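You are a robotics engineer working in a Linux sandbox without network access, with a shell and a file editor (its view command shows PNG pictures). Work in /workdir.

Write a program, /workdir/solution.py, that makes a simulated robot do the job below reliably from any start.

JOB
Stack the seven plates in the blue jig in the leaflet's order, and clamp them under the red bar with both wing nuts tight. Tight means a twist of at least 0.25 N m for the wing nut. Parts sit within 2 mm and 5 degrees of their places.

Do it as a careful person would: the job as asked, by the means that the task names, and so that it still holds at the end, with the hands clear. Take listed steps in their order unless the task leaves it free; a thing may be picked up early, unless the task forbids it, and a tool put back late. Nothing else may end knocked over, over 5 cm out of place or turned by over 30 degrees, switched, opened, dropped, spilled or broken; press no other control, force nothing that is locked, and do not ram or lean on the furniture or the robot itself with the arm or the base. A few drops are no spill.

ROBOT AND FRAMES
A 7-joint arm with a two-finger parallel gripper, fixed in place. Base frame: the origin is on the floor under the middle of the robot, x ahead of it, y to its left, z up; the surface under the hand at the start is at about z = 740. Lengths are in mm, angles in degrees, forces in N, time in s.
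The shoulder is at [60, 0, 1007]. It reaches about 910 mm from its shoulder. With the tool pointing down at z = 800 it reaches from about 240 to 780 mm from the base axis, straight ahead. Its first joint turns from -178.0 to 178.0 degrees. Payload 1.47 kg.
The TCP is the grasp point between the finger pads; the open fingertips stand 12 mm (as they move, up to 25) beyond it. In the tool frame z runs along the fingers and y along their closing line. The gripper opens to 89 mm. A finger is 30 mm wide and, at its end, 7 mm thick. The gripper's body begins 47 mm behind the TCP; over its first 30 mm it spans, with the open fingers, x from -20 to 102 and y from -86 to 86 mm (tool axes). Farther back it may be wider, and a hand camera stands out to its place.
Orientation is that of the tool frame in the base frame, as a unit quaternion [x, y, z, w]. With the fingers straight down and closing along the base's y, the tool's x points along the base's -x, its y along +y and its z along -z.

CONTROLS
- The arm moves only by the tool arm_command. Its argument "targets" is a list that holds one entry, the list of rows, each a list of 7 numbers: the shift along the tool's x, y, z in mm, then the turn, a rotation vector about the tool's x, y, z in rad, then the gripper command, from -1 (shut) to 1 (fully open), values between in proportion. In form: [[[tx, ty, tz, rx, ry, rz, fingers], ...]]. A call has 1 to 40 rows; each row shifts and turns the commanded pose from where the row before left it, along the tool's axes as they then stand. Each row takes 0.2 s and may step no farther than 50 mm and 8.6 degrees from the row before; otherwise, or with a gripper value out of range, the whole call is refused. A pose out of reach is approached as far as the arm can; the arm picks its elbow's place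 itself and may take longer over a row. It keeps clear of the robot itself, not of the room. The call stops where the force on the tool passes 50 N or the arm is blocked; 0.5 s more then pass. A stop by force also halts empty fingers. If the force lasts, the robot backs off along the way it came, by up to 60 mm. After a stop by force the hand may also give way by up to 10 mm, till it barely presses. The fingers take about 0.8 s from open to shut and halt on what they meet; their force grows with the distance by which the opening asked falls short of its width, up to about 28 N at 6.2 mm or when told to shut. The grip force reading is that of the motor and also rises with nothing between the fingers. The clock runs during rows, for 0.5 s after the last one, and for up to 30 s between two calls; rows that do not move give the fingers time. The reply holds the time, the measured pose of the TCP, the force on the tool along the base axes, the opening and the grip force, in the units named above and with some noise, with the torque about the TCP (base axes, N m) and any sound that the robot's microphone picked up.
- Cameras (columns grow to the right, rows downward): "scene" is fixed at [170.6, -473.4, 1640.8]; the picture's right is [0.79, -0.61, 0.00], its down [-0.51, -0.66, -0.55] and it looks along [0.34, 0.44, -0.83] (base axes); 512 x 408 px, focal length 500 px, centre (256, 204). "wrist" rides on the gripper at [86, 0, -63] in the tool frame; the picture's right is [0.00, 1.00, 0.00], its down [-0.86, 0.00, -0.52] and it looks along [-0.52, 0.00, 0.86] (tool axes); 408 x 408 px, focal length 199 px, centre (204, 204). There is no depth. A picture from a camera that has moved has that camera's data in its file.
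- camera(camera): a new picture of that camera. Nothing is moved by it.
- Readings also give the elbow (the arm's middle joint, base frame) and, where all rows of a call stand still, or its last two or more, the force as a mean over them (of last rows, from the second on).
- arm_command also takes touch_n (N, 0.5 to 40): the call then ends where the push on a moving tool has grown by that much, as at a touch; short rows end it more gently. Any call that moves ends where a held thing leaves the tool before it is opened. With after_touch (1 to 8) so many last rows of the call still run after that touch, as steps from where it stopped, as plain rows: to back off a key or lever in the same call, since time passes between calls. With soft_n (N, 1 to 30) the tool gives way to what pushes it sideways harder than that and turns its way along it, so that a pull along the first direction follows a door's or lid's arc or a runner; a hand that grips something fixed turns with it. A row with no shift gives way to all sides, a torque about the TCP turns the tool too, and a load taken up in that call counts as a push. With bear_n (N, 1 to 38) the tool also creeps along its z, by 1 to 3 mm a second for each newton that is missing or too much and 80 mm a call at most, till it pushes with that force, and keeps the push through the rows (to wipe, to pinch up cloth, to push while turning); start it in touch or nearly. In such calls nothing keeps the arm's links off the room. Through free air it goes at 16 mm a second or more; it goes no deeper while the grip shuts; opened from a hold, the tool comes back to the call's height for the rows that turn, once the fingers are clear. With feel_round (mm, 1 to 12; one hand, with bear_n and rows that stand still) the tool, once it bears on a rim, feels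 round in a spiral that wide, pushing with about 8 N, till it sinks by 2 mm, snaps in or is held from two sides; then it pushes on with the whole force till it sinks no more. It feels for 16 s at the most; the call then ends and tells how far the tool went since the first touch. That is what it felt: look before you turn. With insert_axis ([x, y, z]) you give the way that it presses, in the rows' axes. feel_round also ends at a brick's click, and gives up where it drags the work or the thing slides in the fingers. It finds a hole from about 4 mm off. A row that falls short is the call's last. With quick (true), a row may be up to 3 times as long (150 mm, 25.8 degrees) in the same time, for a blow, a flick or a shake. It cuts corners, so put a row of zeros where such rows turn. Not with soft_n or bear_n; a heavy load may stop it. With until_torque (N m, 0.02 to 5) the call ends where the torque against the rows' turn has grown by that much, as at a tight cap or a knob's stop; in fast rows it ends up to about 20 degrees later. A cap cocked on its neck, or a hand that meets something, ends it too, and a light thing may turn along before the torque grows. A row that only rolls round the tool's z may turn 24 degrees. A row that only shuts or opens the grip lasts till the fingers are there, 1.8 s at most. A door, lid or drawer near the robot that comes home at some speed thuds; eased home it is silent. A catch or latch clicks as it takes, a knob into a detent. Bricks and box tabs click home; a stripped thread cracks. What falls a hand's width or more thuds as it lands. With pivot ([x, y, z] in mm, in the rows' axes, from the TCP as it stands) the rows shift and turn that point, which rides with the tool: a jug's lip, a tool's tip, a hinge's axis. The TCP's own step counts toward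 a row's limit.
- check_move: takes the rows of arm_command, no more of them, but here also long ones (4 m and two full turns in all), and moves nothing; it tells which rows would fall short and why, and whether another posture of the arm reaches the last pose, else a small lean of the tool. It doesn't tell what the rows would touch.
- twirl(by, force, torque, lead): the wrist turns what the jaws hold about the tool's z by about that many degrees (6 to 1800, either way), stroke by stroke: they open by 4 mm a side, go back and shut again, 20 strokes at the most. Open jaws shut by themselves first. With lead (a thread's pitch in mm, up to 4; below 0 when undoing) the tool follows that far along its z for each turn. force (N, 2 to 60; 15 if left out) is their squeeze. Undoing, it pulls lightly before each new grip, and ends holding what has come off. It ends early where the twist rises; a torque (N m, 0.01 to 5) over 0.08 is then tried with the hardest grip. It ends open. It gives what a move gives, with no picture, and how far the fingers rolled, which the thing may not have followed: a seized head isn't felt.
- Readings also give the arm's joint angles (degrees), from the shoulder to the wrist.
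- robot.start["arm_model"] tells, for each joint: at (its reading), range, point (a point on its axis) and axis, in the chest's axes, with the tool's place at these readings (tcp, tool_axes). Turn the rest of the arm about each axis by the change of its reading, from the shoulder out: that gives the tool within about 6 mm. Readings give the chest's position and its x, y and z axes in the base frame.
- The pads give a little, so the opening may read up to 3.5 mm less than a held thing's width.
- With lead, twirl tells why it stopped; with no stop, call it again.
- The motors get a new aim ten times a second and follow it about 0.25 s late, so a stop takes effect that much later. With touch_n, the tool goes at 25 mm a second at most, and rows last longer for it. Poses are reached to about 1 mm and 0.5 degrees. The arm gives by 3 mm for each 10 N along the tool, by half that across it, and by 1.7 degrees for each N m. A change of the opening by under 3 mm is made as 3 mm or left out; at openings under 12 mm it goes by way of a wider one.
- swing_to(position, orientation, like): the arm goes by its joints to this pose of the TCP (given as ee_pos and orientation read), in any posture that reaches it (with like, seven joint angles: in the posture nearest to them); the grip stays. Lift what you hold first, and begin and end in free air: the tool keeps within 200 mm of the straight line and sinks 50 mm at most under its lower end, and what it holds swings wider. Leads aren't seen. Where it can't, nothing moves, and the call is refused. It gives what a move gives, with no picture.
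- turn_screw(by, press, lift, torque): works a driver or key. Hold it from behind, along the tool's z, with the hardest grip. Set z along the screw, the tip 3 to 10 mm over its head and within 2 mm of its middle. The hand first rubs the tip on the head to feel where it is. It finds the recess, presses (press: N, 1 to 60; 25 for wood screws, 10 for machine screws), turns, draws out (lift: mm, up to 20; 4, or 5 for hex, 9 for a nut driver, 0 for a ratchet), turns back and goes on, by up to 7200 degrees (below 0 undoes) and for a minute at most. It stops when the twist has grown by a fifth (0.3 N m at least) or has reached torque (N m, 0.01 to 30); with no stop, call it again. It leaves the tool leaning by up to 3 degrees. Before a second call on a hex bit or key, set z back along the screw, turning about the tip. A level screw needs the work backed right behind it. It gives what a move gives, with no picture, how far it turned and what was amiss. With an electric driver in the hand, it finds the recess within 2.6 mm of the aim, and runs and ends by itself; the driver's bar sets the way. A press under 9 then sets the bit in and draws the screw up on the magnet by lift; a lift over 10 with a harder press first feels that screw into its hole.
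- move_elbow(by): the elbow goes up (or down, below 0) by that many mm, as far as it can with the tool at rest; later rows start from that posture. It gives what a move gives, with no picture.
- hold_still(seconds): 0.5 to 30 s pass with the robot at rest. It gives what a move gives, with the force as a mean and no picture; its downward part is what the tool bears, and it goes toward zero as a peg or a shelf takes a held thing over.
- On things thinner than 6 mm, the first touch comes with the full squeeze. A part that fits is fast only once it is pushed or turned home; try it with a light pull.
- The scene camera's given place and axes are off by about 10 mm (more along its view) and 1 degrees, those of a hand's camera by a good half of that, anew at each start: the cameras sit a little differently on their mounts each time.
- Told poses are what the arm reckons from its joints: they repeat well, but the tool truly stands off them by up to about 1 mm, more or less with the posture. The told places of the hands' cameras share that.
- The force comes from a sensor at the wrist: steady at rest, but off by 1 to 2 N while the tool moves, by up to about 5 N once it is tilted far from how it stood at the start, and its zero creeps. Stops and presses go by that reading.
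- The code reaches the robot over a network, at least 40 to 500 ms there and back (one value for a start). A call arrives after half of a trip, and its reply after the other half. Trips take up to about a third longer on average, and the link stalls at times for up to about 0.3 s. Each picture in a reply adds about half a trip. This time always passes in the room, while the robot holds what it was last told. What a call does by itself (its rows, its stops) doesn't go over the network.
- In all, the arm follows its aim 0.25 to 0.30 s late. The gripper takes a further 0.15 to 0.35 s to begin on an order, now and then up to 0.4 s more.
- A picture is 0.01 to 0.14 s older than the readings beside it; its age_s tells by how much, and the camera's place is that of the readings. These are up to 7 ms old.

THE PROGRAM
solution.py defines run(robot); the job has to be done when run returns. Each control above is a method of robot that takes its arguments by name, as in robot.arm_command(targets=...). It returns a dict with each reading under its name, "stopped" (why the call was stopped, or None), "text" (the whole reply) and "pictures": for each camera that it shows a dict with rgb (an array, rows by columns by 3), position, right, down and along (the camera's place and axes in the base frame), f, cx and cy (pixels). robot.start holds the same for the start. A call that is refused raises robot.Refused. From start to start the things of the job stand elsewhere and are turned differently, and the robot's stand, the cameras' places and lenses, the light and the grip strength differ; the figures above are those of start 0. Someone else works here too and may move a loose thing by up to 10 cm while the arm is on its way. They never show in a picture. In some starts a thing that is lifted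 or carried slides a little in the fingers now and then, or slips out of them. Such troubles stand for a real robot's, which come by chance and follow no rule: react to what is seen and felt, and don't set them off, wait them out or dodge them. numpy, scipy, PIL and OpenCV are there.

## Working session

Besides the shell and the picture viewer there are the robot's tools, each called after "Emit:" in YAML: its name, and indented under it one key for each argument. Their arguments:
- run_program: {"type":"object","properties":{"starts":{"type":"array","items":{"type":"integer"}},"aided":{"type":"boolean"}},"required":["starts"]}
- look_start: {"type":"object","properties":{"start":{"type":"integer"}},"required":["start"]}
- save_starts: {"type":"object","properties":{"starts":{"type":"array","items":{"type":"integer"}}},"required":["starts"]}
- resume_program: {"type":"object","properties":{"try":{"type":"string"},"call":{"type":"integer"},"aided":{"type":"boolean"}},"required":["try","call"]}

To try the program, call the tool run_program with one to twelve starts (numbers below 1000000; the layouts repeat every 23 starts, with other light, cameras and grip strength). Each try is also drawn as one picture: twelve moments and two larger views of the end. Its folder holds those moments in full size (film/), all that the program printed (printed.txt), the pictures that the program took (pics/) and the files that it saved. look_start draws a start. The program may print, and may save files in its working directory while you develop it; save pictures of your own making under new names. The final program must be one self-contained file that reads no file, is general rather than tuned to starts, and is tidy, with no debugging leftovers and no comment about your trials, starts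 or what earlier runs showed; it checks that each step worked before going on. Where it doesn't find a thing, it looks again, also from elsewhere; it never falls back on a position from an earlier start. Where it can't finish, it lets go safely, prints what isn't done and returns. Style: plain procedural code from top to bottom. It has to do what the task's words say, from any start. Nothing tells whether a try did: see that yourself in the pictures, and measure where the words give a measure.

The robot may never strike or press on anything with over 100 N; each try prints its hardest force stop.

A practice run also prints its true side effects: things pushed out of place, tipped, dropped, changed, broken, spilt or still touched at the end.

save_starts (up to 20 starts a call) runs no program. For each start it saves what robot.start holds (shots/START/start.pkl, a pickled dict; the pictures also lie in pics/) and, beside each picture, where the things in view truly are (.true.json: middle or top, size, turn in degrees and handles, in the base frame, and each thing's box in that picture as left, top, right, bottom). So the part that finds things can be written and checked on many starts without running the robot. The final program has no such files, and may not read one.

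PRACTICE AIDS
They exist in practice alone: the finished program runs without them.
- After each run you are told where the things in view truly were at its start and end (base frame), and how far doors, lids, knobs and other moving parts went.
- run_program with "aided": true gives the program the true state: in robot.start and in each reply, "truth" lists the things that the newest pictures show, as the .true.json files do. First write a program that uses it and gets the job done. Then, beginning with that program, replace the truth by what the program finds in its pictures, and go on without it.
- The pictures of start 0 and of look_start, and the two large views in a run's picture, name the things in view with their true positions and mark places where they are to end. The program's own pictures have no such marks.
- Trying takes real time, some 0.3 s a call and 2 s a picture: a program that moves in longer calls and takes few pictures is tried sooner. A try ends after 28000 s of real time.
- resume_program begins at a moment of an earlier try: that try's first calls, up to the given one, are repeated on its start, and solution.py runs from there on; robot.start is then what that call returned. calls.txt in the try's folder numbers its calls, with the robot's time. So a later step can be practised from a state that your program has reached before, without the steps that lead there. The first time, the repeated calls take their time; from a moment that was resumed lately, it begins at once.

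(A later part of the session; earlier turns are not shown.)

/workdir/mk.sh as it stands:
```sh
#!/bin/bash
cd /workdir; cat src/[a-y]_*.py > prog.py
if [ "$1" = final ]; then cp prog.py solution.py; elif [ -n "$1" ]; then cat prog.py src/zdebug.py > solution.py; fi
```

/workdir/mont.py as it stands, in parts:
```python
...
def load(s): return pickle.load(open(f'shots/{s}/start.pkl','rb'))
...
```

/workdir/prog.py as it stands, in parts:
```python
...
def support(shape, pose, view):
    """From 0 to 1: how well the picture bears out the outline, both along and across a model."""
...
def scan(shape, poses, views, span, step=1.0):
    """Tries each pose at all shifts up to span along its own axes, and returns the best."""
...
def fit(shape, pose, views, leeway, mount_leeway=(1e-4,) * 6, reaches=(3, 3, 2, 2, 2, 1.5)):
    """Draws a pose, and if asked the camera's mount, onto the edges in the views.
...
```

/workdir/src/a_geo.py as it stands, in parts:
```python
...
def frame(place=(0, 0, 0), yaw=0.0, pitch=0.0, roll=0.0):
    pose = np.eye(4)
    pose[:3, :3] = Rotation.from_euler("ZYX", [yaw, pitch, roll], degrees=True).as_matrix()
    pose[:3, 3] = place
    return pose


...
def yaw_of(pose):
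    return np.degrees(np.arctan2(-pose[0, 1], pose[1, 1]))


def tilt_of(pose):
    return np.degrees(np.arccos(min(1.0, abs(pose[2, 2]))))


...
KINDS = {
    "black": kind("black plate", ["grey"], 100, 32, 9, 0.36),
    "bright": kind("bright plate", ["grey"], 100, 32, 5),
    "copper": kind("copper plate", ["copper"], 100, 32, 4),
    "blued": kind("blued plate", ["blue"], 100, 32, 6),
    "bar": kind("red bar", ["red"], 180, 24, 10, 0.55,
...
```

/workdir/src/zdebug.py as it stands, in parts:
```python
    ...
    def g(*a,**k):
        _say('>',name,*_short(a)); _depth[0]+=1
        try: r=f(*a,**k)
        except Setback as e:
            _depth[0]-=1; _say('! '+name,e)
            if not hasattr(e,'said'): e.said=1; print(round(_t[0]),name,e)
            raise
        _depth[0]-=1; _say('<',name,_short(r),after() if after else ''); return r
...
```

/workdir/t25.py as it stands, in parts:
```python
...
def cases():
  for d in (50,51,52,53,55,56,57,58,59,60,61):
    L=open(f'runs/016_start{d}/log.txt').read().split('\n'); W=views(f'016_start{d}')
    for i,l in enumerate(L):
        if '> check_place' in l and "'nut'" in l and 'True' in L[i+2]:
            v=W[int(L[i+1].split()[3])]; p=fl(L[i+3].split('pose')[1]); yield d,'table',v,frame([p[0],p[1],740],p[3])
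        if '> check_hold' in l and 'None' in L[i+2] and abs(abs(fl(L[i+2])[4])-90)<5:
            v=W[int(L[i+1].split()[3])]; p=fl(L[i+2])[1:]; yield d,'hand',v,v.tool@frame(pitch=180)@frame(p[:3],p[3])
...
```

```bash
cd /workdir; cat src/f_pick.py src/g_stack.py src/h_nut.py src/i_run.py src/zdebug.py
```

```text
# ---------------------------------------------------------------- picking up

def grasps(part):
    """Ways to take a part: each is a cost, a tool pose, an opening and the width then held."""
    what, pose = KINDS[part.name], part.pose
    leans = (0, 4, 8, 12, 16, 20, 24, 28, 33)
    if part.name == "nut":
        ways = [(0, yaw, 0, lean, 56, 42) for yaw in (90, 270) for lean in leans]
        ways += [(20 + abs(twist) / 3, yaw + twist, 0, lean, 38, 18)
                 for yaw in (0, 180) for twist in (0, -25, 25) for lean in leans]
    else:
        ways = [(0.5 * abs(twist), yaw + twist, 0, lean, 50, what.width)
                for yaw in (0, 180) for twist in (0, -10, 10, -20, 20) for lean in leans]
        ways += [(8, yaw, shift, 0, 50, what.width) for yaw in (0, 180) for shift in (-15, 15)]
    for cost, yaw, shift, lean, opening, width in ways:
        sink = np.sin(np.radians(lean))
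        low = 2.5 if part.name == "nut" else what.height - 9.5 - 5 * sink
        tool = pose @ downward([shift, 0, low + 11 * sink], yaw, lean)
        tool = tool @ frame([0, 0, -tip_of(width)])
        lowest = carry(tool, box((-11, 11), (-width / 2, width / 2), [tip_of(width)]))[:, 2].min()
        tool = raised(tool, max(0, TABLE + 0.3 - lowest))
        if overreach(tool) < 0 and 15 < wrist_turn(tool) < 345:
            yield SimpleNamespace(cost=cost + lean + abs(wrist_turn(tool) - 180) / 90, tool=tool,
                                  opening=opening, width=width, lean=lean, twist=wrap(yaw, 90))


def best_grasp(part):
    best, lowest = None, np.inf
    for grasp in sorted(grasps(part), key=lambda grasp: grasp.cost):
        if grasp.cost < lowest:
            gap = gaps(carry(grasp.tool, hand(grasp.opening)), but=part).min()
            if grasp.cost + 8 * max(0, 4 - gap) < lowest:
                best, lowest = grasp, grasp.cost + 8 * max(0, 4 - gap)
    if best is None:
        raise Setback(f"the {KINDS[part.name].name} is out of reach")
    return best


def backed(tool, by):
    return drawn_in(tool @ frame([0, 0, -by]))


def check_place(part):
    """Takes a close look at a part, and tells whether it lies where it is expected."""
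    what, view = KINDS[part.name], look()
    turns = range(0, 180, 8) if part.name == "nut" else range(-6, 7, 2)
    pose = scan(what.shape, [part.pose @ frame(yaw=turn) for turn in turns], [view],
                (what.length / 5, 8, 0))
    pose = fit(what.shape, pose, [view], (3, 3, 0.5, 0.3, 0.3, 5))
    if support(what.shape, pose, view) < what.proof:
        return False
    part.pose = pose
    return True


def pick(name):
    """Takes up the nearest part of a kind."""
    what = KINDS[name]
    if not any(part.name == name for part in now.parts):
        raise Setback(f"no {what.name} was found")
    part = min((part for part in now.parts if part.name == name),
               key=lambda part: apart(part.pose, now.jig))
    grasp = best_grasp(part)
    grip(grasp.opening)
    travel(backed(grasp.tool, 42))
    if not check_place(part):
        move(drawn_in(backed(grasp.tool, 70) @ frame([-40, 0, 0])))
        if not check_place(part):
            raise Setback(f"the {what.name} is not where it was")
    grasp = best_grasp(part)
    grip(grasp.opening)
    if abs(wrist_turn(grasp.tool) - wrist_turn(now.tool)) > 30:
        travel(backed(grasp.tool, 42))
    settle(backed(grasp.tool, 22 if name == "nut" else 14))
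    if not feel(grasp.tool, 6, 2.5):
        if now.tool[2, 3] > grasp.tool[2, 3] + 2.5:
            raise Setback(f"the fingers met something over the {what.name}")
        move(raised(now.tool, 0.3 + tip_of(grasp.width) - tip_of(grasp.opening)))
    grip(0)
    if not -4 < now.opening - grasp.width < 2 + 0.4 * abs(grasp.twist):
        grip(grasp.opening)
        raise Setback(f"the fingers missed the {what.name}")
    now.parts = [other for other in now.parts if other is not part]
    held = np.linalg.inv(now.tool) @ part.pose @ frame(yaw=grasp.twist)
    held[1, 3] = 0
    now.load = SimpleNamespace(name=name, pose=held, grasp=grasp)
    move(drawn_in(raised(now.tool, 25)), step=8)


def check_grip():
    if now.opening < now.load.grasp.width - 5:
        raise Setback(f"the {KINDS[now.load.name].name} has slipped out of the fingers")


def check_hold():
    """Measures how the held part sits in the fingers now."""
    check_grip()
    what, held = KINDS[now.load.name], now.load.pose
    view = look()
    across = np.abs(held[1, :3]) > 0.7
    middle = frame([0, 0, what.height / 2])
    turned = [now.tool @ held @ middle @ nudge(np.r_[0, 0, 0, across * np.radians(turn)])
              @ np.linalg.inv(middle) for turn in range(-26, 27, 2)]
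    pose = scan(what.shape, turned, [view], np.where(across, 0, 12))
    pose = fit(what.shape, pose, [view], np.r_[np.where(across, 1, 3), np.where(across, 3, 0.7)])
    if support(what.shape, pose, view) < 0.7 * what.proof:
        raise Setback(f"the {what.name} has shifted in the fingers")
    now.load.pose = np.linalg.inv(now.tool) @ pose


def tool_for(pose):
    """The tool pose that brings the held part to a pose, or to the same turned end for end."""
    tools = [pose @ frame(yaw=yaw) @ np.linalg.inv(now.load.pose) for yaw in (0, 180)]
    return min(tools, key=lambda tool: abs(wrist_turn(tool) - 110))


def set_aside():
    """Puts the held part down on a free spot of the table."""
    name, points = now.load.name, hand(56)
    load = carry(now.load.pose, KINDS[name].shape.point[::4])
    yaw = 90 * (abs(now.load.pose[1, 0]) > 0.7)
    spots = []
    for x, y in product(range(400, 621, 20), range(-380, 381, 20)):
        tool = tool_for(frame([x, y, TABLE], yaw + np.degrees(np.arctan2(y, x - SHOULDER[0]))))
        gap = gaps(carry(tool, np.r_[points[::3], load])).min()
        spots.append((20 * max(0, 25 - gap) + 20 * max(0, overreach(tool) + 20)
                      + apart(tool, now.tool), tool))
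    tool = min(spots, key=lambda spot: spot[0])[1]
    travel(raised(tool, 20))
    feel(raised(tool, -1), 4, 1.5)
    now.parts.append(SimpleNamespace(name=name, pose=tool @ now.load.pose))
    let_go(now.opening + 14)
    move(backed(now.tool, 40))


def let_go(opening):
    grip(opening)
    now.load = None


# ---------------------------------------------------------------- stacking

def probe(height):
    """Presses lightly on the middle of the stack, and returns the height of what was touched."""
    tool = now.jig @ downward([0, 0, height + tip_of(0)], 180)
    move(raised(tool, max(12, now.tool[2, 3] + 18 - tool[2, 3])))
    grip(0)
    if feel(raised(tool, 4), 5, 2.0):
        feel(raised(tool, -12), 5, 1.0)
    found = height + now.tool[2, 3] - tool[2, 3]
    move(raised(now.tool, 50))
    return found


def lower_in(seat, mouth):
    """Lowers the held part through the jig's mouth to its seat, both heights above the table."""
    travel(tool_for(raised(now.jig, STUD_HEIGHT + 14)))
    aside = np.zeros(3)
    for _ in range(4):
        check_hold()
        goal = tool_for(raised(now.jig, seat))
        settle(raised(frame(aside) @ goal, mouth - seat + 3))
        wait()
        free = now.force
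        for _ in range(3):
            arrived = feel(frame(aside) @ goal, 10, 2.0)
            check_grip()
            left = now.tool[2, 3] - goal[2, 3]
            tips = carry(now.tool, box((-11, 11), [0], [tip_of(now.opening)]))[:, 2].min()
            if arrived or left < 1 or (tips < TABLE + seat + 0.5 and left < mouth - seat - 1):
                return
            wait()
            aside[:2] += 0.12 * (now.force - free)[:2]
            if left > mouth - seat - 6:
                break
        move(raised(goal, STUD_HEIGHT + 14 - seat), step=10)
    raise Setback(f"the {KINDS[now.load.name].name} does not go into the jig")


def stack(name, seat):
    """Lays a plate or the bar on the stack, whose top is at the seat's height."""
    what = KINDS[name]
    pick(name)
    lower_in(seat, STUD_HEIGHT if name == "bar" else WALL_HEIGHT)
    let_go(what.width + 12)
    if abs(probe(seat + what.height) - seat - what.height) > 2.2:
        raise Setback(f"the {what.name} does not lie on the stack")


# ---------------------------------------------------------------- the wing nuts

def stud(end, height=0.0):
    return now.jig @ frame([end * STUD_OFFSET, 0, height])


def turning(end, angle, step, sink=0.0):
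    """Tool poses that turn clockwise round a stud."""
    axis = frame(stud(end)[:3, 3])
    count = 1 + int(abs(angle) / step)
    return [axis @ frame([0, 0, -sink * share], -angle * share) @ np.linalg.inv(axis) @ now.tool
            for share in np.arange(1, count + 1) / count]


def nut_on(end):
    """Looks at the nut on a stud: its height above the table and the yaw of its wings."""
    shape, view = KINDS["nut"].shape, look()
    poses = [stud(end, 83) @ frame(yaw=yaw) for yaw in range(0, 180, 8)]
    pose = fit(shape, scan(shape, poses, [view], (1, 1, 11)), [view], (0.3, 0.3, 4, 0.3, 0.3, 8))
    return SimpleNamespace(end=end, height=pose[2, 3] - now.jig[2, 3], yaw=yaw_of(pose))


def visit(end):
    """Goes over a stud with open fingers and looks at its nut."""
    grip(54)
    travel(downward(stud(end, STUD_HEIGHT + 44)[:3, 3], bearing(stud(end)) - 180))
    return nut_on(end)


def start_nut(end):
    """Sets a nut on a stud and turns it until its thread holds."""
    pick("nut")
    if now.load.grasp.width < 30 or now.load.grasp.lean:
        set_aside()
        pick("nut")
    over = downward(stud(end, STUD_HEIGHT + 40)[:3, 3], bearing(stud(end)) - 45)
    travel(over)
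    check_hold()
    if tilt_of(now.load.pose) > 6:
        raise Setback("the wing nut has tipped in the fingers")
    over[:3, 3] += stud(end, STUD_HEIGHT + 2)[:3, 3] - (over @ now.load.pose)[:3, 3]
    settle(over)
    feel(raised(over, -10), 3, 1.0)
    follow(turning(end, 290, 12), bear_n=5)
    height = (now.tool @ now.load.pose)[2, 3] - now.jig[2, 3]
    if height > STUD_HEIGHT - 6:
        move(raised(now.tool, 20), step=4)
        raise Setback("the wing nut does not go onto its stud")
    let_go(54)


def take_on_stud(nut, across):
    """Grips a nut on its stud across its "wings" or its "hub", with the wrist wound back."""
    width, yaw = (42, nut.yaw + 90) if across == "wings" else (18, nut.yaw)
    place = stud(nut.end, nut.height + 2.5 + tip_of(width))
    tool = downward(place[:3, 3], bearing(place) - 15 - (bearing(place) - 15 - yaw) % 180)
    grip(54)
    if apart(now.tool, tool) > 10:
        move(raised(now.tool, 26), raised(downward(place[:3, 3], yaw_of(now.tool)), 26))
    if not follow(turning(nut.end, wrist_turn(tool) - wrist_turn(now.tool), 22)):
        raise Setback("the fingers met a wing nut")
    for _ in range(3):
        move(tool)
        if apart(now.tool, tool) < 0.7:
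            break
    grip(0)
    if abs(now.opening - width) > 4:
        raise Setback("the fingers missed the wing nut")


def run_down(nut):
    """Gives a nut up to half a turn, and tells whether it has met the bar."""
    take_on_stud(nut, "wings")
    angle = min(180, 345 - wrist_turn(now.tool))
    seated = not follow(turning(nut.end, angle, 16, angle / 360 * 1.25), until_torque=0.13)
    grip(54)
    return seated


def tighten(nut, twist):
    """Turns a seated nut in small steps until it resists with a twist, and tells whether it did."""
    take_on_stud(nut, "hub")
    wait()
    zero, reached = now.torque[2], 0.0
    while reached < twist and wrist_turn(now.tool) < 335:
        follow(turning(nut.end, np.clip((twist - reached) * 30, 5, 10), 5))
        reached = now.torque[2] - zero
    grip(54)
    return reached >= twist


# ---------------------------------------------------------------- the job

def free_hand():
    """Puts down what the hand still holds, and opens it."""
    if now.load is not None and now.opening > now.load.grasp.width - 5:
        move(drawn_in(raised(now.tool, max(0, 875 - now.tool[2, 3]))), step=10)
        set_aside()
    let_go(54)


def recover():
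    """Gets the hand free and empty, and finds the parts anew."""
    free_hand()
    if now.todo:
        search()


def insist(step, *arguments):
    """Tries a step several times."""
    for attempt in range(5):
        try:
            if attempt:
                recover()
            return step(*arguments)
        except (Setback, now.robot.Refused) as setback:
            trouble = setback
    raise Setback(trouble)


def clamp():
    """Runs both nuts down evenly, so that the bar stays level, and tightens them in turn."""
    nuts = [visit(end) for end in (1, -1)]
    loose, i = [0, 1], 1
    for _ in range(50):
        if i not in loose or nuts[i].height < CLAMP_HEIGHT + 1.2:
            i = max(loose, key=lambda k: nuts[k].height)
        if run_down(nuts[i]):
            loose.remove(i)
        nuts[i] = nut_on(nuts[i].end)
        if not loose:
            break
    if loose or max(nut.height for nut in nuts) > CLAMP_HEIGHT + 2.5:
        raise Setback("a wing nut does not run down to the bar")
    for twist in (0.35, 0.6):
        for i in (i, 1 - i):
            for _ in range(4):
                tight = tighten(nuts[i], twist)
                nuts[i] = nut_on(nuts[i].end)
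                if tight:
                    break
            else:
                raise Setback("a wing nut does not get tight")


def run(robot):
    now.robot, now.fingers, now.load = robot, 1.0, None
    now.jig, now.leaflet, now.parts, now.rails, now.offsets = None, None, [], [], []
    now.stack = slab_model(100, 26, ANVIL_HEIGHT)
    now.todo = [*LEAFLET_ORDER, "bar", "nut", "nut"]
    note(robot.start)
    try:
        get_ready()
        seat = ANVIL_HEIGHT
        for name in [*LEAFLET_ORDER, "bar"]:
            insist(stack, name, seat)
            now.todo.remove(name)
            seat += KINDS[name].height
        for end in (1, -1):
            insist(start_nut, end)
            now.todo.remove("nut")
        insist(clamp)
    except (Setback, robot.Refused) as setback:
        steps = [f"fitting a {KINDS[name].name}" for name in now.todo] + ["tightening the nuts"]
        print(f"Stopped, because {setback}. Not done: {', '.join(steps)}.")
    with suppress(Setback, robot.Refused):
        free_hand()
        move(drawn_in(raised(now.tool, 100)))


# ---- development only
import pickle as _pk, traceback as _tb, time as _time
_log=open('log.txt','w'); _views=[]; _depth=[0]; _t=[0.0]; _truth={}
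def _v(T): return np.r_[T[:3,3],yaw_of(T),tilt_of(T)].round(1).tolist()
def _say(*a): print(f'{_t[0]:7.1f}','  '*_depth[0],*a,file=_log,flush=True)
def _short(x):
    if isinstance(x,np.ndarray) and x.shape==(4,4): return _v(x)
    if isinstance(x,SimpleNamespace): return {k:_short(v) for k,v in vars(x).items() if k in('name','pose','tool','lean','twist','width','height','yaw','end','cost','weight')} if not hasattr(x,'rgb') else 'view'
    if isinstance(x,(float,np.floating)): return round(float(x),2)
    if isinstance(x,(list,tuple)): return [_short(y) for y in x] if len(x)<12 else f'[{len(x)}]'
    return x
def _wrap(name,after=None):
    f=globals()[name]
    def g(*a,**k):
        _say('>',name,*_short(a)); _depth[0]+=1
        try: r=f(*a,**k)
        except Setback as e:
            _depth[0]-=1; _say('! '+name,e)
            if not hasattr(e,'said'): e.said=1; print(round(_t[0]),name,e)
            raise
        _depth[0]-=1; _say('<',name,_short(r),after() if after else ''); return r
    globals()[name]=g
_note=note; _calls=[0]
def note(reply):
    _t[0]=reply['time_s']; _calls[0]+=1
    try: return _note(reply)
    finally: _say('.',_calls[0]-1,_v(now.tool),'F',reply['contact_force'],'T',reply['ft_torque'],'o',reply['opening'],'j3',round(now.joints[2]),(reply.get('stopped') or '')[:90],*[k[:12]+':'+str(v)[:110] for k,v in reply.items() if k not in _KNOWN and 'joints allow' not in k])
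_KNOWN={'stopped','text','time_s','ee_pos','orientation','contact_force','ft_torque','opening','grip_force','joint angles','elbow','chest position','chest axes','pictures','arm_model','truth'}
_digest=digest
def digest(picture,tool,opening):
    _calls[0]+=1
    _views.append((_t[0],picture,tool,opening,now.mount)); _say('* view',len(_views)-1,_v(tool)); return _digest(picture,tool,opening)
_support=support; _last=[0]
def support(*a):
    _last[0]=round(float(_support(*a)),2); return _last[0]
_wrap('find_jig'); _wrap('measure_jig',lambda:(_v(now.jig),now.mount[:3,3].round(2),np.degrees(Rotation.from_matrix(now.mount[:3,:3]).as_rotvec()).round(2),_last))
_wrap('take_stock',lambda:(_v(now.leaflet),[(p.name,_v(p.pose)) for p in now.parts]))
_wrap('check_place',lambda:_last); _wrap('best_grasp'); _wrap('pick',lambda:_short(now.load))
_wrap('check_hold',lambda:(_v(frame(pitch=180)@now.load.pose),_last)); _wrap('nut_on',lambda:_last)
for _n in ('probe','lower_in','stack','set_aside','start_nut','run_down','tighten','recover','sweep','unwind'): _wrap(_n)
_run=run
def run(robot):
    t0=_time.time()
    try: _run(robot)
    except Exception: _say(_tb.format_exc()); print(_tb.format_exc()[-600:])
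    _pk.dump(_views,open('views.pkl','wb')); print('end',round(_t[0]),'real',round(_time.time()-t0))
```

```bash
cd /workdir; cat t25.py; echo ------; cat t26.py; echo ------; cat t27.py; echo -----; cat t28.py; echo; cat lg.sh raw.sh tl.py sub.py; ls runs | tail -40
```

```text
from tl import *
import re,ast
def fl(s): return [float(x) for x in re.findall(r'-?\d+\.\d+',s)]
def cases():
  for d in (50,51,52,53,55,56,57,58,59,60,61):
    L=open(f'runs/016_start{d}/log.txt').read().split('\n'); W=views(f'016_start{d}')
    for i,l in enumerate(L):
        if '> check_place' in l and "'nut'" in l and 'True' in L[i+2]:
            v=W[int(L[i+1].split()[3])]; p=fl(L[i+3].split('pose')[1]); yield d,'table',v,frame([p[0],p[1],740],p[3])
        if '> check_hold' in l and 'None' in L[i+2] and abs(abs(fl(L[i+2])[4])-90)<5:
            v=W[int(L[i+1].split()[3])]; p=fl(L[i+2])[1:]; yield d,'hand',v,v.tool@frame(pitch=180)@frame(p[:3],p[3])
if __name__=='__main__':
  sh=KINDS['nut'].shape; out={}; ims=[]
  for d,k,v,p in cases():
    q=fit(sh,p,[v],(9,9,9,.1,.1,5)); q=fit(sh,q,[v],(9,9,9,.1,.1,5))
    if k=='table': out.setdefault(d,[]).append(f'T{q[2,3]-740:.1f}')
    else:
        h=frame(pitch=180)@np.linalg.inv(v.tool)@q; out.setdefault(d,[]).append(f'H{h[0,3]:.1f},{h[2,3]:.1f}')
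        if len(ims)<8 and d in (50,52,57,59): ims.append(label(draw(v,[(sh,q)],size=380,pad=6),d))
  for d in out: print(d,*out[d])
  cv2.imwrite('v/a.png',grid(ims,4))
------
from tl import *
import re
def scene(s):
    d=f'017_start{s}'; W=views(d); L=open(f'runs/{d}/log.txt').read()
    k=int(re.search(r'FINAL (\d+)',L).group(1))
    T,now.jig,now.leaflet,now.rails,now.table_tint=pickle.load(open(f'runs/{d}/truth.pkl','rb'))
    return W[k:k+8],W[k+8:],T
S=(69,70,71,72,73,74,76,77,78)
if __name__=='__main__':
    ims=[]
    for s in S:
        a,b,T=scene(s)
        print(s,[(t['name'][:6],t['tilt']) for t in T if t.get('tilt')])
        v=min(a+b,key=lambda v:np.linalg.norm(v.eye[:2,3]-now.jig[:2,3]-[0,-60]))
        ims.append(cv2.resize(v.rgb[10:290,:,::-1].astype(np.uint8),None,fx=1.3,fy=1.3,interpolation=cv2.INTER_CUBIC))
    cv2.imwrite('v/a.png',grid(ims,3))
------
from t26 import *
from t22 import NAMES
import sys,time
from multiprocessing import Pool
def job(s):
    a,b,T=scene(s); vs=a; now.todo=[*LEAFLET_ORDER,'bar','nut','nut']; now.stack=slab_model(100,26,24+5)
    now.parts=find_parts(vs); out=f'{s}:'; ims=[]
    for p in list(now.parts):
        c=carry(p.pose,[0,0,KINDS[p.name].height/2]); m=[t for t in T if t['name'] in NAMES and np.linalg.norm(c-t['centre'])<12]
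        if m and (NAMES[m[0]['name']]!=p.name or np.linalg.norm(c-m[0]['centre'])>3 or 4<m[0]['tilt']<176): 0 and f"\n   flat? {p.name} {c.round()} is {m[0]['name']} {m[0]['centre']} {m[0]['tilt']}"
        if not m: out+=f'\n   unlisted {p.name} {c.round()}'
    missing=list(now.todo)
    for p in now.parts:
        if p.name in missing: missing.remove(p.name)
    for name in missing:
        t=time.process_time(); k=KINDS[name]; us=[unexplained(v,k) for v in vs]; pl=spots(us)
        for attempt in range(3):
          if not len(pl): out+=f'\n   {name} no spots'; break
          P=hunt(k,us,pl); near=best_views(k.shape,P,vs,4)
          p=fit(k.shape,P,near,(3,3,3,10,5,5)); c=carry(p,[0,0,k.height/2]); sc=np.array([support(k.shape,p,v) for v in near])
          tr=min((t_ for t_ in T if NAMES.get(t_['name'])==name),key=lambda t_:np.linalg.norm(c-t_['centre']),default=dict(centre=[0,0,0],tilt=0))
          out+=f"\n   {name} n{len(pl)} top {now.top:.2f} sup {sc} err {np.linalg.norm(c-tr['centre']):.1f} tilt {np.degrees(np.arccos(p[2,2])):.0f}/{tr['tilt']}"
          if near: ims.append(label(draw(near[0],[(k.shape,p)],size=200,pad=15),f'{s} {name} {attempt}'))
          if len(sc) and sc.mean()>.48: now.parts.append(SimpleNamespace(name=name,pose=p)); break
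          pl=pl[np.linalg.norm(pl[:,:2]-c[:2],axis=1)>30]
    return out,ims
if __name__=='__main__':
    I=[]
    with Pool(2) as p:
        for s,ims in p.imap(job,[int(x) for x in sys.argv[1:]] or S): print(s); I+=ims
    cv2.imwrite('v/a.png',grid(I,8))
-----
from t26 import *
a,b,T=scene(73)
p=frame([463,-344,754],32); k=KINDS['copper']; ims=[]
for v in best_views(k.shape,p,a+b,12):
    t=face_tint(k,p,v); print(any(v is x for x in a),(t-now.table_tint),list(COLOURS)[colour_of(t)],np.median(sample(v.rgb,project(v,carry(p,box((-20,0,20),[0],[4])))[None])[0],0))
print(now.table_tint)
for s in (69,74,78,73):
    a,b,T=scene(s); now.parts=[]; now.stack=slab_model(100,26,29)
    pl=spots('black',a); im=np.zeros((335,610),np.float32); np.add.at(im,(((pl[:,0]-290)/2).astype(int),((pl[:,1]+640)/2).astype(int)),30)
    v=a[5]; cl=colour_of(v.tint); pal=np.array([(0,0,0),(60,60,60),(40,80,120),(0,128,255),(0,0,255),(255,255,255),(200,200,0),(255,0,0)],np.uint8)
    ims.append(np.hstack([cv2.cvtColor(im[::-1,::-1].clip(0,255).astype(np.uint8),cv2.COLOR_GRAY2BGR),pal[cl][:335],v.rgb[:335,:,::-1].astype(np.uint8)])[:290])
cv2.imwrite('v/a.png',np.vstack(ims))

#!/bin/bash
# lg.sh dir [from] [to] : high-level log
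awk -v a=${2:-0} -v b=${3:-99999} '$1>=a && $1<=b' /workdir/runs/$1/log.txt | grep -v '^ *[0-9.]* *\. ' | grep -v '\* view' | grep -v '> \(best_grasp\|check_\|find_\|measure\|take_stock\|probe\|nut_on\|sweep\)\|< \(sweep\|stack\|lower_in\)' | tr -d "'{}" | tr -s ' ' | cut -c1-${W:-170}
#!/bin/bash
awk -v a=${2:-0} -v b=${3:-99999} '$1>=a && $1<=b' /workdir/runs/$1/log.txt | tr -d "'{}," | tr -s ' ' | cut -c1-${W:-150}
import pickle, numpy as np, cv2
from prog import *
import prog
from zoom import grid
def tool_of(r):
    T=np.eye(4); T[:3,:3]=Rotation.from_quat(r['orientation']).as_matrix(); T[:3,3]=r['ee_pos']; return T
def V(s): 
    v=digest(s[2],tool_of(s[1]),s[1]['opening']); v.tag=s[0]; v.opening=s[1]['opening']; return v
M0=nudge(np.r_[2.25,3.21,-.2,np.radians([.27,-.88,.09])])
def vec(T): return np.r_[T[:3,3],Rotation.from_matrix(T[:3,:3]).as_euler('ZYX',degrees=True)].round(2)
def draw(v,items,size=352,pad=8,gam=.75):
    px=[outline_of(s,p,v)[1] for s,p in items]; A=np.vstack(px) if px and len(np.vstack(px)) else np.array([[0,0],[407,407]])
    c=(A.min(0)+A.max(0))/2; h=np.ptp(A,axis=0).max()/2+pad; k=size/2/h
    M=np.array([[k,0,size/2-k*c[0]],[0,k,size/2-k*c[1]]])
    im=cv2.warpAffine(((v.rgb[:,:,::-1]/255)**gam*255).astype(np.uint8),M,(size,size),flags=cv2.INTER_CUBIC)
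    for P in px:
        for q in P@M[:,:2].T+M[:,2]: cv2.circle(im,tuple((q*16).astype(int)),14,(0,255,0),-1,cv2.LINE_AA,4)
    return im
def label(im,t): cv2.putText(im,str(t),(3,14),0,.45,(0,255,255),1); return im
np.set_printoptions(suppress=True,linewidth=170,precision=2)
def views(d):
    R=pickle.load(open(f'/workdir/runs/{d}/views.pkl','rb')); out=[]
    class L:
        def __len__(s): return len(R)
        def __getitem__(s,i):
            if isinstance(i,slice): return [s[k] for k in range(*i.indices(len(R)))]
            t,p,tool,o,m=R[i]; v=digest(p,tool,o); v.t=t; v.opening=o; v.mount=m; return v
    now.mount=R[-1][4]
    return L()
def mvec(): return np.r_[now.mount[:3,3],np.degrees(Rotation.from_matrix(now.mount[:3,:3]).as_rotvec())].round(2)
def sub(f,a,b):
    f='/workdir/src/'+f; s=open(f).read(); assert s.count(a)>=1,(f,a); open(f,'w').write(s.replace(a,b))
def between(f,a,b,new):
    f='/workdir/src/'+f; s=open(f).read(); i=s.index(a); j=s.index(b,i) if b else len(s); open(f,'w').write(s[:i]+new+s[j:])
010_start23
010_start24
010_start25
010_start26
010_start27
010_start28
010_start29
010_start30
011_start0
012_start0
013_start1
013_start16
013_start17
013_start18
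013_start3
013_start8
014_start1
015_start1
016_start48
016_start50
016_start51
016_start52
016_start53
016_start55
016_start56
016_start57
016_start58
016_start59
016_start60
016_start61
017_start69
017_start70
017_start71
017_start72
017_start73
017_start74
017_start75
017_start76
017_start77
017_start78
```

```bash
cd /workdir; python3 - <<'E'
import json,glob,pickle,numpy as np
s=pickle.load(open(glob.glob('shots/*/start.pkl')[0],'rb'))
print([ (j['range']) for j in s['arm_model']['joints']] if isinstance(s['arm_model'],dict) and 'joints' in s['arm_model'] else s['arm_model'])
for d in sorted(glob.glob('shots/*'),key=lambda x:int(x.split('/')[1])):
    f=glob.glob(d+'/pics/*scene*.true.json')
    if not f: continue
    t=json.load(open(f[0]))
    if d.endswith('/0'): print(json.dumps(t)[:1500])
E
```

```text
{'at': [41.93, 0.49, 0.36, 107.99, -0.01, 71.48, -137.79], 'range': [[-175.0, 175.0], [-116.0, 118.0], [-175.0, 175.0], [-3.0, 181.0], [-175.0, 175.0], [-95.0, 178.0], [-175.0, 175.0]], 'point': [[60.0, 0.0, 0.0], [60.0, 0.0, 0.0], [61.9, 1.7, 293.0], [100.7, 37.0, 292.5], [359.2, 272.1, 257.4], [359.2, 272.1, 257.4], [415.4, 323.3, 160.5]], 'axis': [[0.0, 0.0, 1.0], [-0.6682, 0.7439, 0.0], [0.0064, 0.0058, 1.0], [-0.6729, 0.7397, 0.0001], [0.7015, 0.6382, -0.3171], [-0.673, 0.7397, -0.0002], [0.0005, 0.0003, -1.0]], 'slides': [False, False, False, False, False, False, False], 'tcp': [415.5, 323.4, 10.7], 'tool_axes': [[-1.0, -0.0016, -0.0005], [-0.0016, 1.0, 0.0003], [0.0005, 0.0003, -1.0]]}
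{"time_s": 0.0, "things": [{"name": "thick black plate", "centre": [490.0, 120.0, 758.0], "size": [100.0, 32.0, 9.0], "yaw": 4.0, "tilt": 0, "foot_top_z": [754.0, 763.0], "box": [183, 152, 229, 187]}, {"name": "copper plate", "centre": [507.0, -202.0, 756.0], "size": [100.0, 32.0, 4.0], "yaw": 13.0, "tilt": 0, "foot_top_z": [754.0, 758.0], "box": [285, 250, 329, 297]}, {"name": "bright plate", "centre": [481.0, 239.0, 756.0], "size": [100.0, 32.0, 5.0], "yaw": 4.0, "tilt": 0, "foot_top_z": [754.0, 759.0], "box": [152, 123, 196, 154]}, {"name": "blued plate", "centre": [533.0, -319.0, 757.0], "size": [100.0, 32.0, 6.0], "yaw": 13.0, "tilt": 0, "foot_top_z": [754.0, 760.0], "box": [337, 287, 382, 338]}, {"name": "bright plate", "centre": [494.0, 60.0, 756.0], "size": [100.0, 32.0, 5.0], "yaw": 4.0, "tilt": 0, "foot_top_z": [754.0, 759.0], "box": [201, 170, 246, 205]}, {"name": "copper plate", "centre": [486.0, 179.0, 756.0], "size": [100.0, 32.0, 4.0], "yaw": 4.0, "tilt": 0, "foot_top_z": [754.0, 758.0], "box": [167, 138, 212, 170]}, {"name": "thick black plate", "centre": [520.0, -261.0, 758.0], "size": [100.0, 32.0, 9.0], "yaw": 13.0, "tilt": 0, "foot_top_z": [754.0, 763.0], "box": [310, 267, 355, 317]}, {"name": "clamp bar", "centre": [546.0, -378.0, 759.0], "size": [180.0, 24.0, 10.0], "yaw": 13.0, "tilt": 0, "foot_top_z": [754.0, 764.0], "box": [354, 292, 420, 376]}, {"name": "wing nut", "centre": [459.0, -39.0, 750.0], "size": [42.0, 19.0, 21.0], "yaw": 155.0, "tilt": 0, 
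```

```bash
cd /workdir; python3 - <<'E'
import json,glob,numpy as np
for d in sorted(glob.glob('shots/*'),key=lambda x:int(x.split('/')[1])):
    f=glob.glob(d+'/pics/*scene*.true.json')
    if not f: continue
    t=json.load(open(f[0]))['things']
    j=[x for x in t if 'jig' in x['name']][0]['centre']
    P=np.array([x['centre'] for x in t if any(k in x['name'] for k in('plate','bar','nut'))])
    others=[(x['name'],x['centre'],x['size']) for x in t if not any(k in x['name'] for k in('plate','bar','nut','jig'))]
    print(d[6:],j[:2],(P.min(0)-j)[:2],(P.max(0)-j)[:2],'ymax',P[:,1].max(),'z',sorted(set(P[:,2].round())), others if d.endswith('/0') else len(others))
E
cat > t29.py <<'E'
from t25 import *
sh=KINDS['nut'].shape; out={}
for d,k,v,p in cases():
    if k!='hand': continue
    h=frame(pitch=180)@np.linalg.inv(v.tool)@p
    held=frame(pitch=180)@frame([0,0,-26.7],yaw_of(h))
    piv=frame([0,0,17.7]); res=[]
    turned=[v.tool@held@piv@frame(roll=t)@np.linalg.inv(piv) for t in range(-26,27,2)]
    q=scan(sh,turned,[v],(0,0,8))
    for lw in (0.2,1):
        r=fit(sh,q,[v],(1,lw,3,3,.7,.7)); g=frame(pitch=180)@np.linalg.inv(v.tool)@r
        res.append(f'{g[:3,3].round(1)} {tilt_of(g):.1f} s{support(sh,r,v):.2f}')
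    print(d,'was',h[:3,3].round(1),*res)
E
export OMP_NUM_THREADS=1 OPENBLAS_NUM_THREADS=1; ./mk.sh; python3 t29.py
```

```text
50 was [  1.6  -0.3 -28.8] [  1.4  -0.3 -28.4] 0.6 s0.60 [  1.5  -0.3 -28.5] 0.6 s0.60
50 was [  2.1  -0.1 -30.3] [  1.4  -0.2 -29.6] 0.8 s0.67 [  1.6  -0.2 -29.7] 0.9 s0.68
51 was [  2.    0.2 -28.8] [  0.    0.2 -27.3] 1.2 s0.61 [  0.6   0.2 -27.7] 0.8 s0.61
51 was [  2.1   0.1 -28. ] [  0.7   0.1 -26.7] 0.9 s0.63 [  1.    0.1 -27. ] 0.7 s0.63
52 was [  2.4  -0.4 -30.1] [  0.7  -0.4 -28.7] 1.2 s0.65 [  1.2  -0.4 -29.1] 1.0 s0.66
52 was [  3.4  -0.3 -29.6] [  1.3  -0.3 -27.7] 0.4 s0.63 [  1.9  -0.3 -28.1] 0.5 s0.63
53 was [  2.4   0.2 -28.8] [  0.7   0.4 -27.4] 0.3 s0.61 [  1.    0.4 -27.6] 0.3 s0.62
53 was [  2.7   0.2 -28.4] [  1.3   0.3 -27.2] 0.8 s0.65 [  1.9   0.3 -27.6] 1.0 s0.65
55 was [  1.9  -0.3 -28.3] [  1.3  -0.2 -27.7] 0.5 s0.65 [  1.7  -0.3 -27.9] 0.4 s0.66
55 was [  3.2  -0.3 -28.8] [  2.   -0.2 -27.8] 1.4 s0.69 [  2.7  -0.2 -28.3] 2.0 s0.69
56 was [  1.3   0.  -31.2] [  0.1  -0.  -30.2] 0.9 s0.68 [  0.7  -0.1 -30.7] 0.7 s0.69
56 was [  2.5   0.2 -31.5] [  1.5   0.3 -30.7] 0.6 s0.69 [  1.8   0.2 -30.9] 0.7 s0.68
57 was [  2.3   0.1 -28.1] [  0.1   0.2 -26.5] 1.2 s0.64 [  0.9   0.2 -27.1] 0.8 s0.66
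57 was [  1.1   0.  -27.2] [  1.3   0.  -27.2] 0.2 s0.58 [  1.1   0.  -27.1] 0.2 s0.58
58 was [  2.2  -0.3 -29.3] [  2.9  -0.2 -29.8] 3.5 s0.56 [  2.3  -0.2 -29.3] 3.1 s0.56
58 was [  2.3   0.4 -32.1] [  1.6   0.4 -31.5] 1.0 s0.72 [  2.    0.4 -31.8] 1.1 s0.72
59 was [  3.3   0.1 -30.3] [  3.8   0.1 -30.8] 9.0 s0.59 [  3.4   0.2 -30.4] 8.9 s0.60
59 was [  3.    0.2 -29.3] [  0.7   0.3 -27.5] 1.1 s0.51 [  1.6   0.2 -28.2] 0.6 s0.52
59 was [  4.1   0.1 -30.9] [  1.4   0.2 -28.6] 0.4 s0.61 [  2.4   0.1 -29.3] 0.5 s0.63
59 was [  4.8   0.1 -30.1] [  0.1   0.3 -26.5] 2.3 s0.60 [  1.4   0.2 -27.5] 1.5 s0.62
59 was [  4.2   0.1 -31.1] [  0.7   0.2 -28.5] 1.3 s0.61 [  1.5   0.2 -29.1] 0.9 s0.62
59 was [  3.8  -0.  -30.3] [  0.1   0.2 -27.5] 1.7 s0.64 [  1.1   0.2 -28.3] 1.1 s0.64
59 was [  4.4  -0.1 -29.8] [  0.1   0.2 -26.6] 2.1 s0.60 [  1.4   0.1 -27.6] 1.4 s0.62
60 was [  2.9   0.3 -28.5] [  0.7   0.2 -26.6] 0.5 s0.64 [  1.5   0.2 -27.3] 0.3 s0.65
60 was [  2.2   0.3 -27.8] [  0.6   0.2 -26.5] 0.3 s0.67 [  0.9   0.2 -26.7] 0.2 s0.67
61 was [  1.6  -0.  -28.1] [  1.3   0.  -27.8] 0.4 s0.69 [  1.4   0.  -27.9] 0.4 s0.69
61 was [  1.9  -0.2 -27.7] [  0.6  -0.1 -26.6] 0.5 s0.68 [  1.   -0.1 -27. ] 0.3 s0.68Traceback (most recent call last):
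  File "<stdin>", line 6, in <module>
IndexError: list index out of range
```

```bash
cd /workdir; python3 - <<'E'
import json,glob,numpy as np
for d in sorted(glob.glob('shots/*'),key=lambda x:int(x.split('/')[1])):
    f=glob.glob(d+'/pics/*scene*.true.json')
    if not f: continue
    t=json.load(open(f[0]))['things']
    if d.endswith('/0'): print([(x['name'],x['centre'],x['size']) for x in t if not any(k in x['name'] for k in('plate','bar','nut'))])
    P=np.array([x['centre'] for x in t if any(k in x['name'] for k in('plate','bar','nut'))])
    print(d[6:],P.min(0)[:2],P.max(0)[:2],[x['centre'][:2] for x in t if not any(k in x['name'] for k in('plate','bar','nut'))][:2])
E
export OMP_NUM_THREADS=1 OPENBLAS_NUM_THREADS=1; sed -i 's/for lw in (0.2,1)/for lw in (0.02,)/' t29.py; python3 t29.py
```

```text
[]
0 [ 459. -378.] [546. 239.] []
1 [ 574. -433.] [761. 308.] []
2 [ 523. -362.] [659. 410.] []
3 [ 498. -450.] [781. 254.] []
4 [ 444. -497.] [756. 251.] []
5 [ 523. -428.] [721. 269.] []
6 [ 430. -468.] [703. 143.] []
7 [ 518. -418.] [721. 306.] []
8 [ 626. -468.] [744. 289.] []
9 [ 604. -470.] [721. 264.] []
10 [ 471. -429.] [613. 328.] []
11 [ 376. -327.] [764. 328.] []
12 [ 431. -434.] [702. 257.] []
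13 [ 508. -423.] [645. 333.] []
14 [ 411. -406.] [601. 325.] []
15 [ 488. -372.] [692. 388.] []
16 [ 425. -459.] [728. 185.] []
17 [ 596. -467.] [807. 282.] []
18 [ 444. -454.] [732. 228.] []
19 [ 504. -479.] [678. 275.] []
20 [ 488. -457.] [767. 188.] []
21 [ 467. -507.] [629. 250.] []
22 [ 441. -250.] [741. 342.] []
50 was [  1.6  -0.3 -28.8] [  1.4  -0.3 -28.4] 0.6 s0.60
50 was [  2.1  -0.1 -30.3] [  1.4  -0.2 -29.5] 0.8 s0.67
51 was [  2.    0.2 -28.8] [ -0.    0.2 -27.3] 1.2 s0.61
51 was [  2.1   0.1 -28. ] [  0.6   0.1 -26.7] 0.9 s0.63
52 was [  2.4  -0.4 -30.1] [  0.7  -0.4 -28.7] 1.2 s0.65
52 was [  3.4  -0.3 -29.6] [  1.3  -0.3 -27.7] 0.4 s0.63
53 was [  2.4   0.2 -28.8] [  0.6   0.4 -27.4] 0.3 s0.61
53 was [  2.7   0.2 -28.4] [  1.3   0.3 -27.1] 0.8 s0.65
55 was [  1.9  -0.3 -28.3] [  1.3  -0.2 -27.6] 0.6 s0.65
55 was [  3.2  -0.3 -28.8] [  2.   -0.2 -27.7] 1.4 s0.69
56 was [  1.3   0.  -31.2] [  0.   -0.  -30.1] 1.0 s0.68
56 was [  2.5   0.2 -31.5] [  1.5   0.3 -30.7] 0.6 s0.69
57 was [  2.3   0.1 -28.1] [  0.    0.2 -26.4] 1.2 s0.64
57 was [  1.1   0.  -27.2] [  1.3   0.  -27.2] 0.2 s0.58
58 was [  2.2  -0.3 -29.3] [  2.9  -0.2 -29.8] 3.5 s0.56
58 was [  2.3   0.4 -32.1] [  1.6   0.4 -31.4] 1.0 s0.72
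59 was [  3.3   0.1 -30.3] [  3.8   0.1 -30.8] 9.1 s0.59
59 was [  3.    0.2 -29.3] [  0.6   0.3 -27.5] 1.1 s0.51
59 was [  4.1   0.1 -30.9] [  1.4   0.2 -28.6] 0.5 s0.61
59 was [  4.8   0.1 -30.1] [  0.    0.3 -26.4] 2.3 s0.60
59 was [  4.2   0.1 -31.1] [  0.7   0.2 -28.5] 1.3 s0.61
59 was [  3.8  -0.  -30.3] [  0.    0.2 -27.4] 1.7 s0.63
59 was [  4.4  -0.1 -29.8] [  0.    0.2 -26.6] 2.2 s0.60
60 was [  2.9   0.3 -28.5] [  0.6   0.2 -26.6] 0.6 s0.64
60 was [  2.2   0.3 -27.8] [  0.6   0.2 -26.6] 0.3 s0.67
61 was [  1.6  -0.  -28.1] [  1.3   0.  -27.8] 0.4 s0.69
61 was [  1.9  -0.2 -27.7] [  0.6  -0.1 -26.6] 0.5 s0.68
```

```bash
cd /workdir; grep -n "start_nut" runs/016_start59/log.txt | head -30; t0=$(grep -m1 "start_nut" runs/016_start59/log.txt | awk '{print $1}'); W=190 ./lg.sh 016_start59 $t0 9999 | grep -v "best_grasp\|nut_on\|run_down\|tighten" | head -60
```

```text
356:  336.0  > start_nut 1
400:  376.0  ! start_nut the wing nut has tipped in the fingers
436:  414.6  > start_nut 1
464:  452.9  < start_nut None 
465:  452.9  > start_nut -1
493:  486.3  ! start_nut the wing nut does not go onto its stud
529:  526.0  > start_nut -1
555:  565.8  ! start_nut the wing nut does not go onto its stud
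615:  637.4  > start_nut -1
647:  686.2  ! start_nut the wing nut does not go onto its stud
683:  726.1  > start_nut -1
713:  768.7  ! start_nut the wing nut does not go onto its stud
773:  839.9  > start_nut -1
799:  881.1  < start_nut None 
 336.0 < probe 74.9 
 336.0 > start_nut 1
 336.0 > pick nut
 341.8 < check_place True [0.35]
 349.8 < pick None name: nut, pose: [-2.6, 0.0, 30.6, 89.6, 19.9]
 349.8 > set_aside
 358.0 < set_aside None 
 358.0 > pick nut
 360.7 < check_place True [0.48]
 369.9 < pick None name: nut, pose: [0.4, 0.0, 27.3, 89.9, 8.0]
 376.0 < check_hold None ([3.3, 0.1, -30.3, -90.0, 9.2], [0.6])
 376.0 ! start_nut the wing nut has tipped in the fingers
 376.0 > recover
 377.2 > set_aside
 388.5 < set_aside None 
 400.8 > unwind
 404.4 < unwind None 
 414.6 < take_stock True ([786.0, -30.0, 740.0, -18.0, 0.0], [(nut, [644.4, 97.2, 740.0, 173.3, 0.0]), (nut, [502.8, 79.7, 740.0, 100.7, 0.0])])
 414.6 < recover None 
 414.6 > start_nut 1
 414.6 > pick nut
 427.3 < check_place True [0.56]
 437.6 < pick None name: nut, pose: [0.1, 0.0, 26.2, 89.6, 0.2]
 440.5 < check_hold None ([3.0, 0.2, -29.3, -89.5, 0.1], [0.53])
 452.9 < start_nut None 
 452.9 > start_nut -1
 452.9 > pick nut
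 459.3 < check_place True [0.47]
 468.5 < pick None name: nut, pose: [0.1, 0.0, 27.2, 89.9, 0.1]
 472.9 < check_hold None ([4.1, 0.1, -30.9, -89.8, 0.3], [0.64])
 486.3 ! start_nut the wing nut does not go onto its stud
 486.3 > recover
 487.3 > set_aside
 498.8 < set_aside None 
 512.2 > unwind
 515.9 < unwind None 
 526.0 < take_stock True ([786.0, -30.0, 740.0, -18.0, 0.0], [(nut, [484.2, -139.8, 740.0, 71.4, 0.0])])
 526.0 < recover None 
 526.0 > start_nut -1
 526.0 > pick nut
 539.7 < check_place True [0.52]
 547.9 < pick None name: nut, pose: [-0.8, 0.0, 26.4, 90.4, 0.3]
 552.9 < check_hold None ([4.8, 0.1, -30.1, -90.3, 0.2], [0.64])
 565.8 ! start_nut the wing nut does not go onto its stud
 565.8 > recover
 566.8 > set_aside
 578.4 < set_aside None 
 592.3 > unwind
 596.0 < unwind None 
 606.1 < take_stock False ([786.0, -30.0, 740.0, -18.0, 0.0], [])
 637.4 < take_stock True ([786.0, -30.0, 740.0, -18.0, 0.0], [(nut, [484.7, -161.0, 740.0, 69.7, 0.0])])
 637.4 < recover None 
 637.4 > start_nut -1
 637.4 > pick nut
 654.4 < check_place True [0.52]
 666.6 < pick None name: nut, pose: [0.2, 0.0, 25.9, -90.3, 0.0]
 671.6 < check_hold None ([4.2, 0.1, -31.1, 90.2, 0.5], [0.63])
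 686.2 ! start_nut the wing nut does not go onto its stud
 686.2 > recover
 687.1 > set_aside
```

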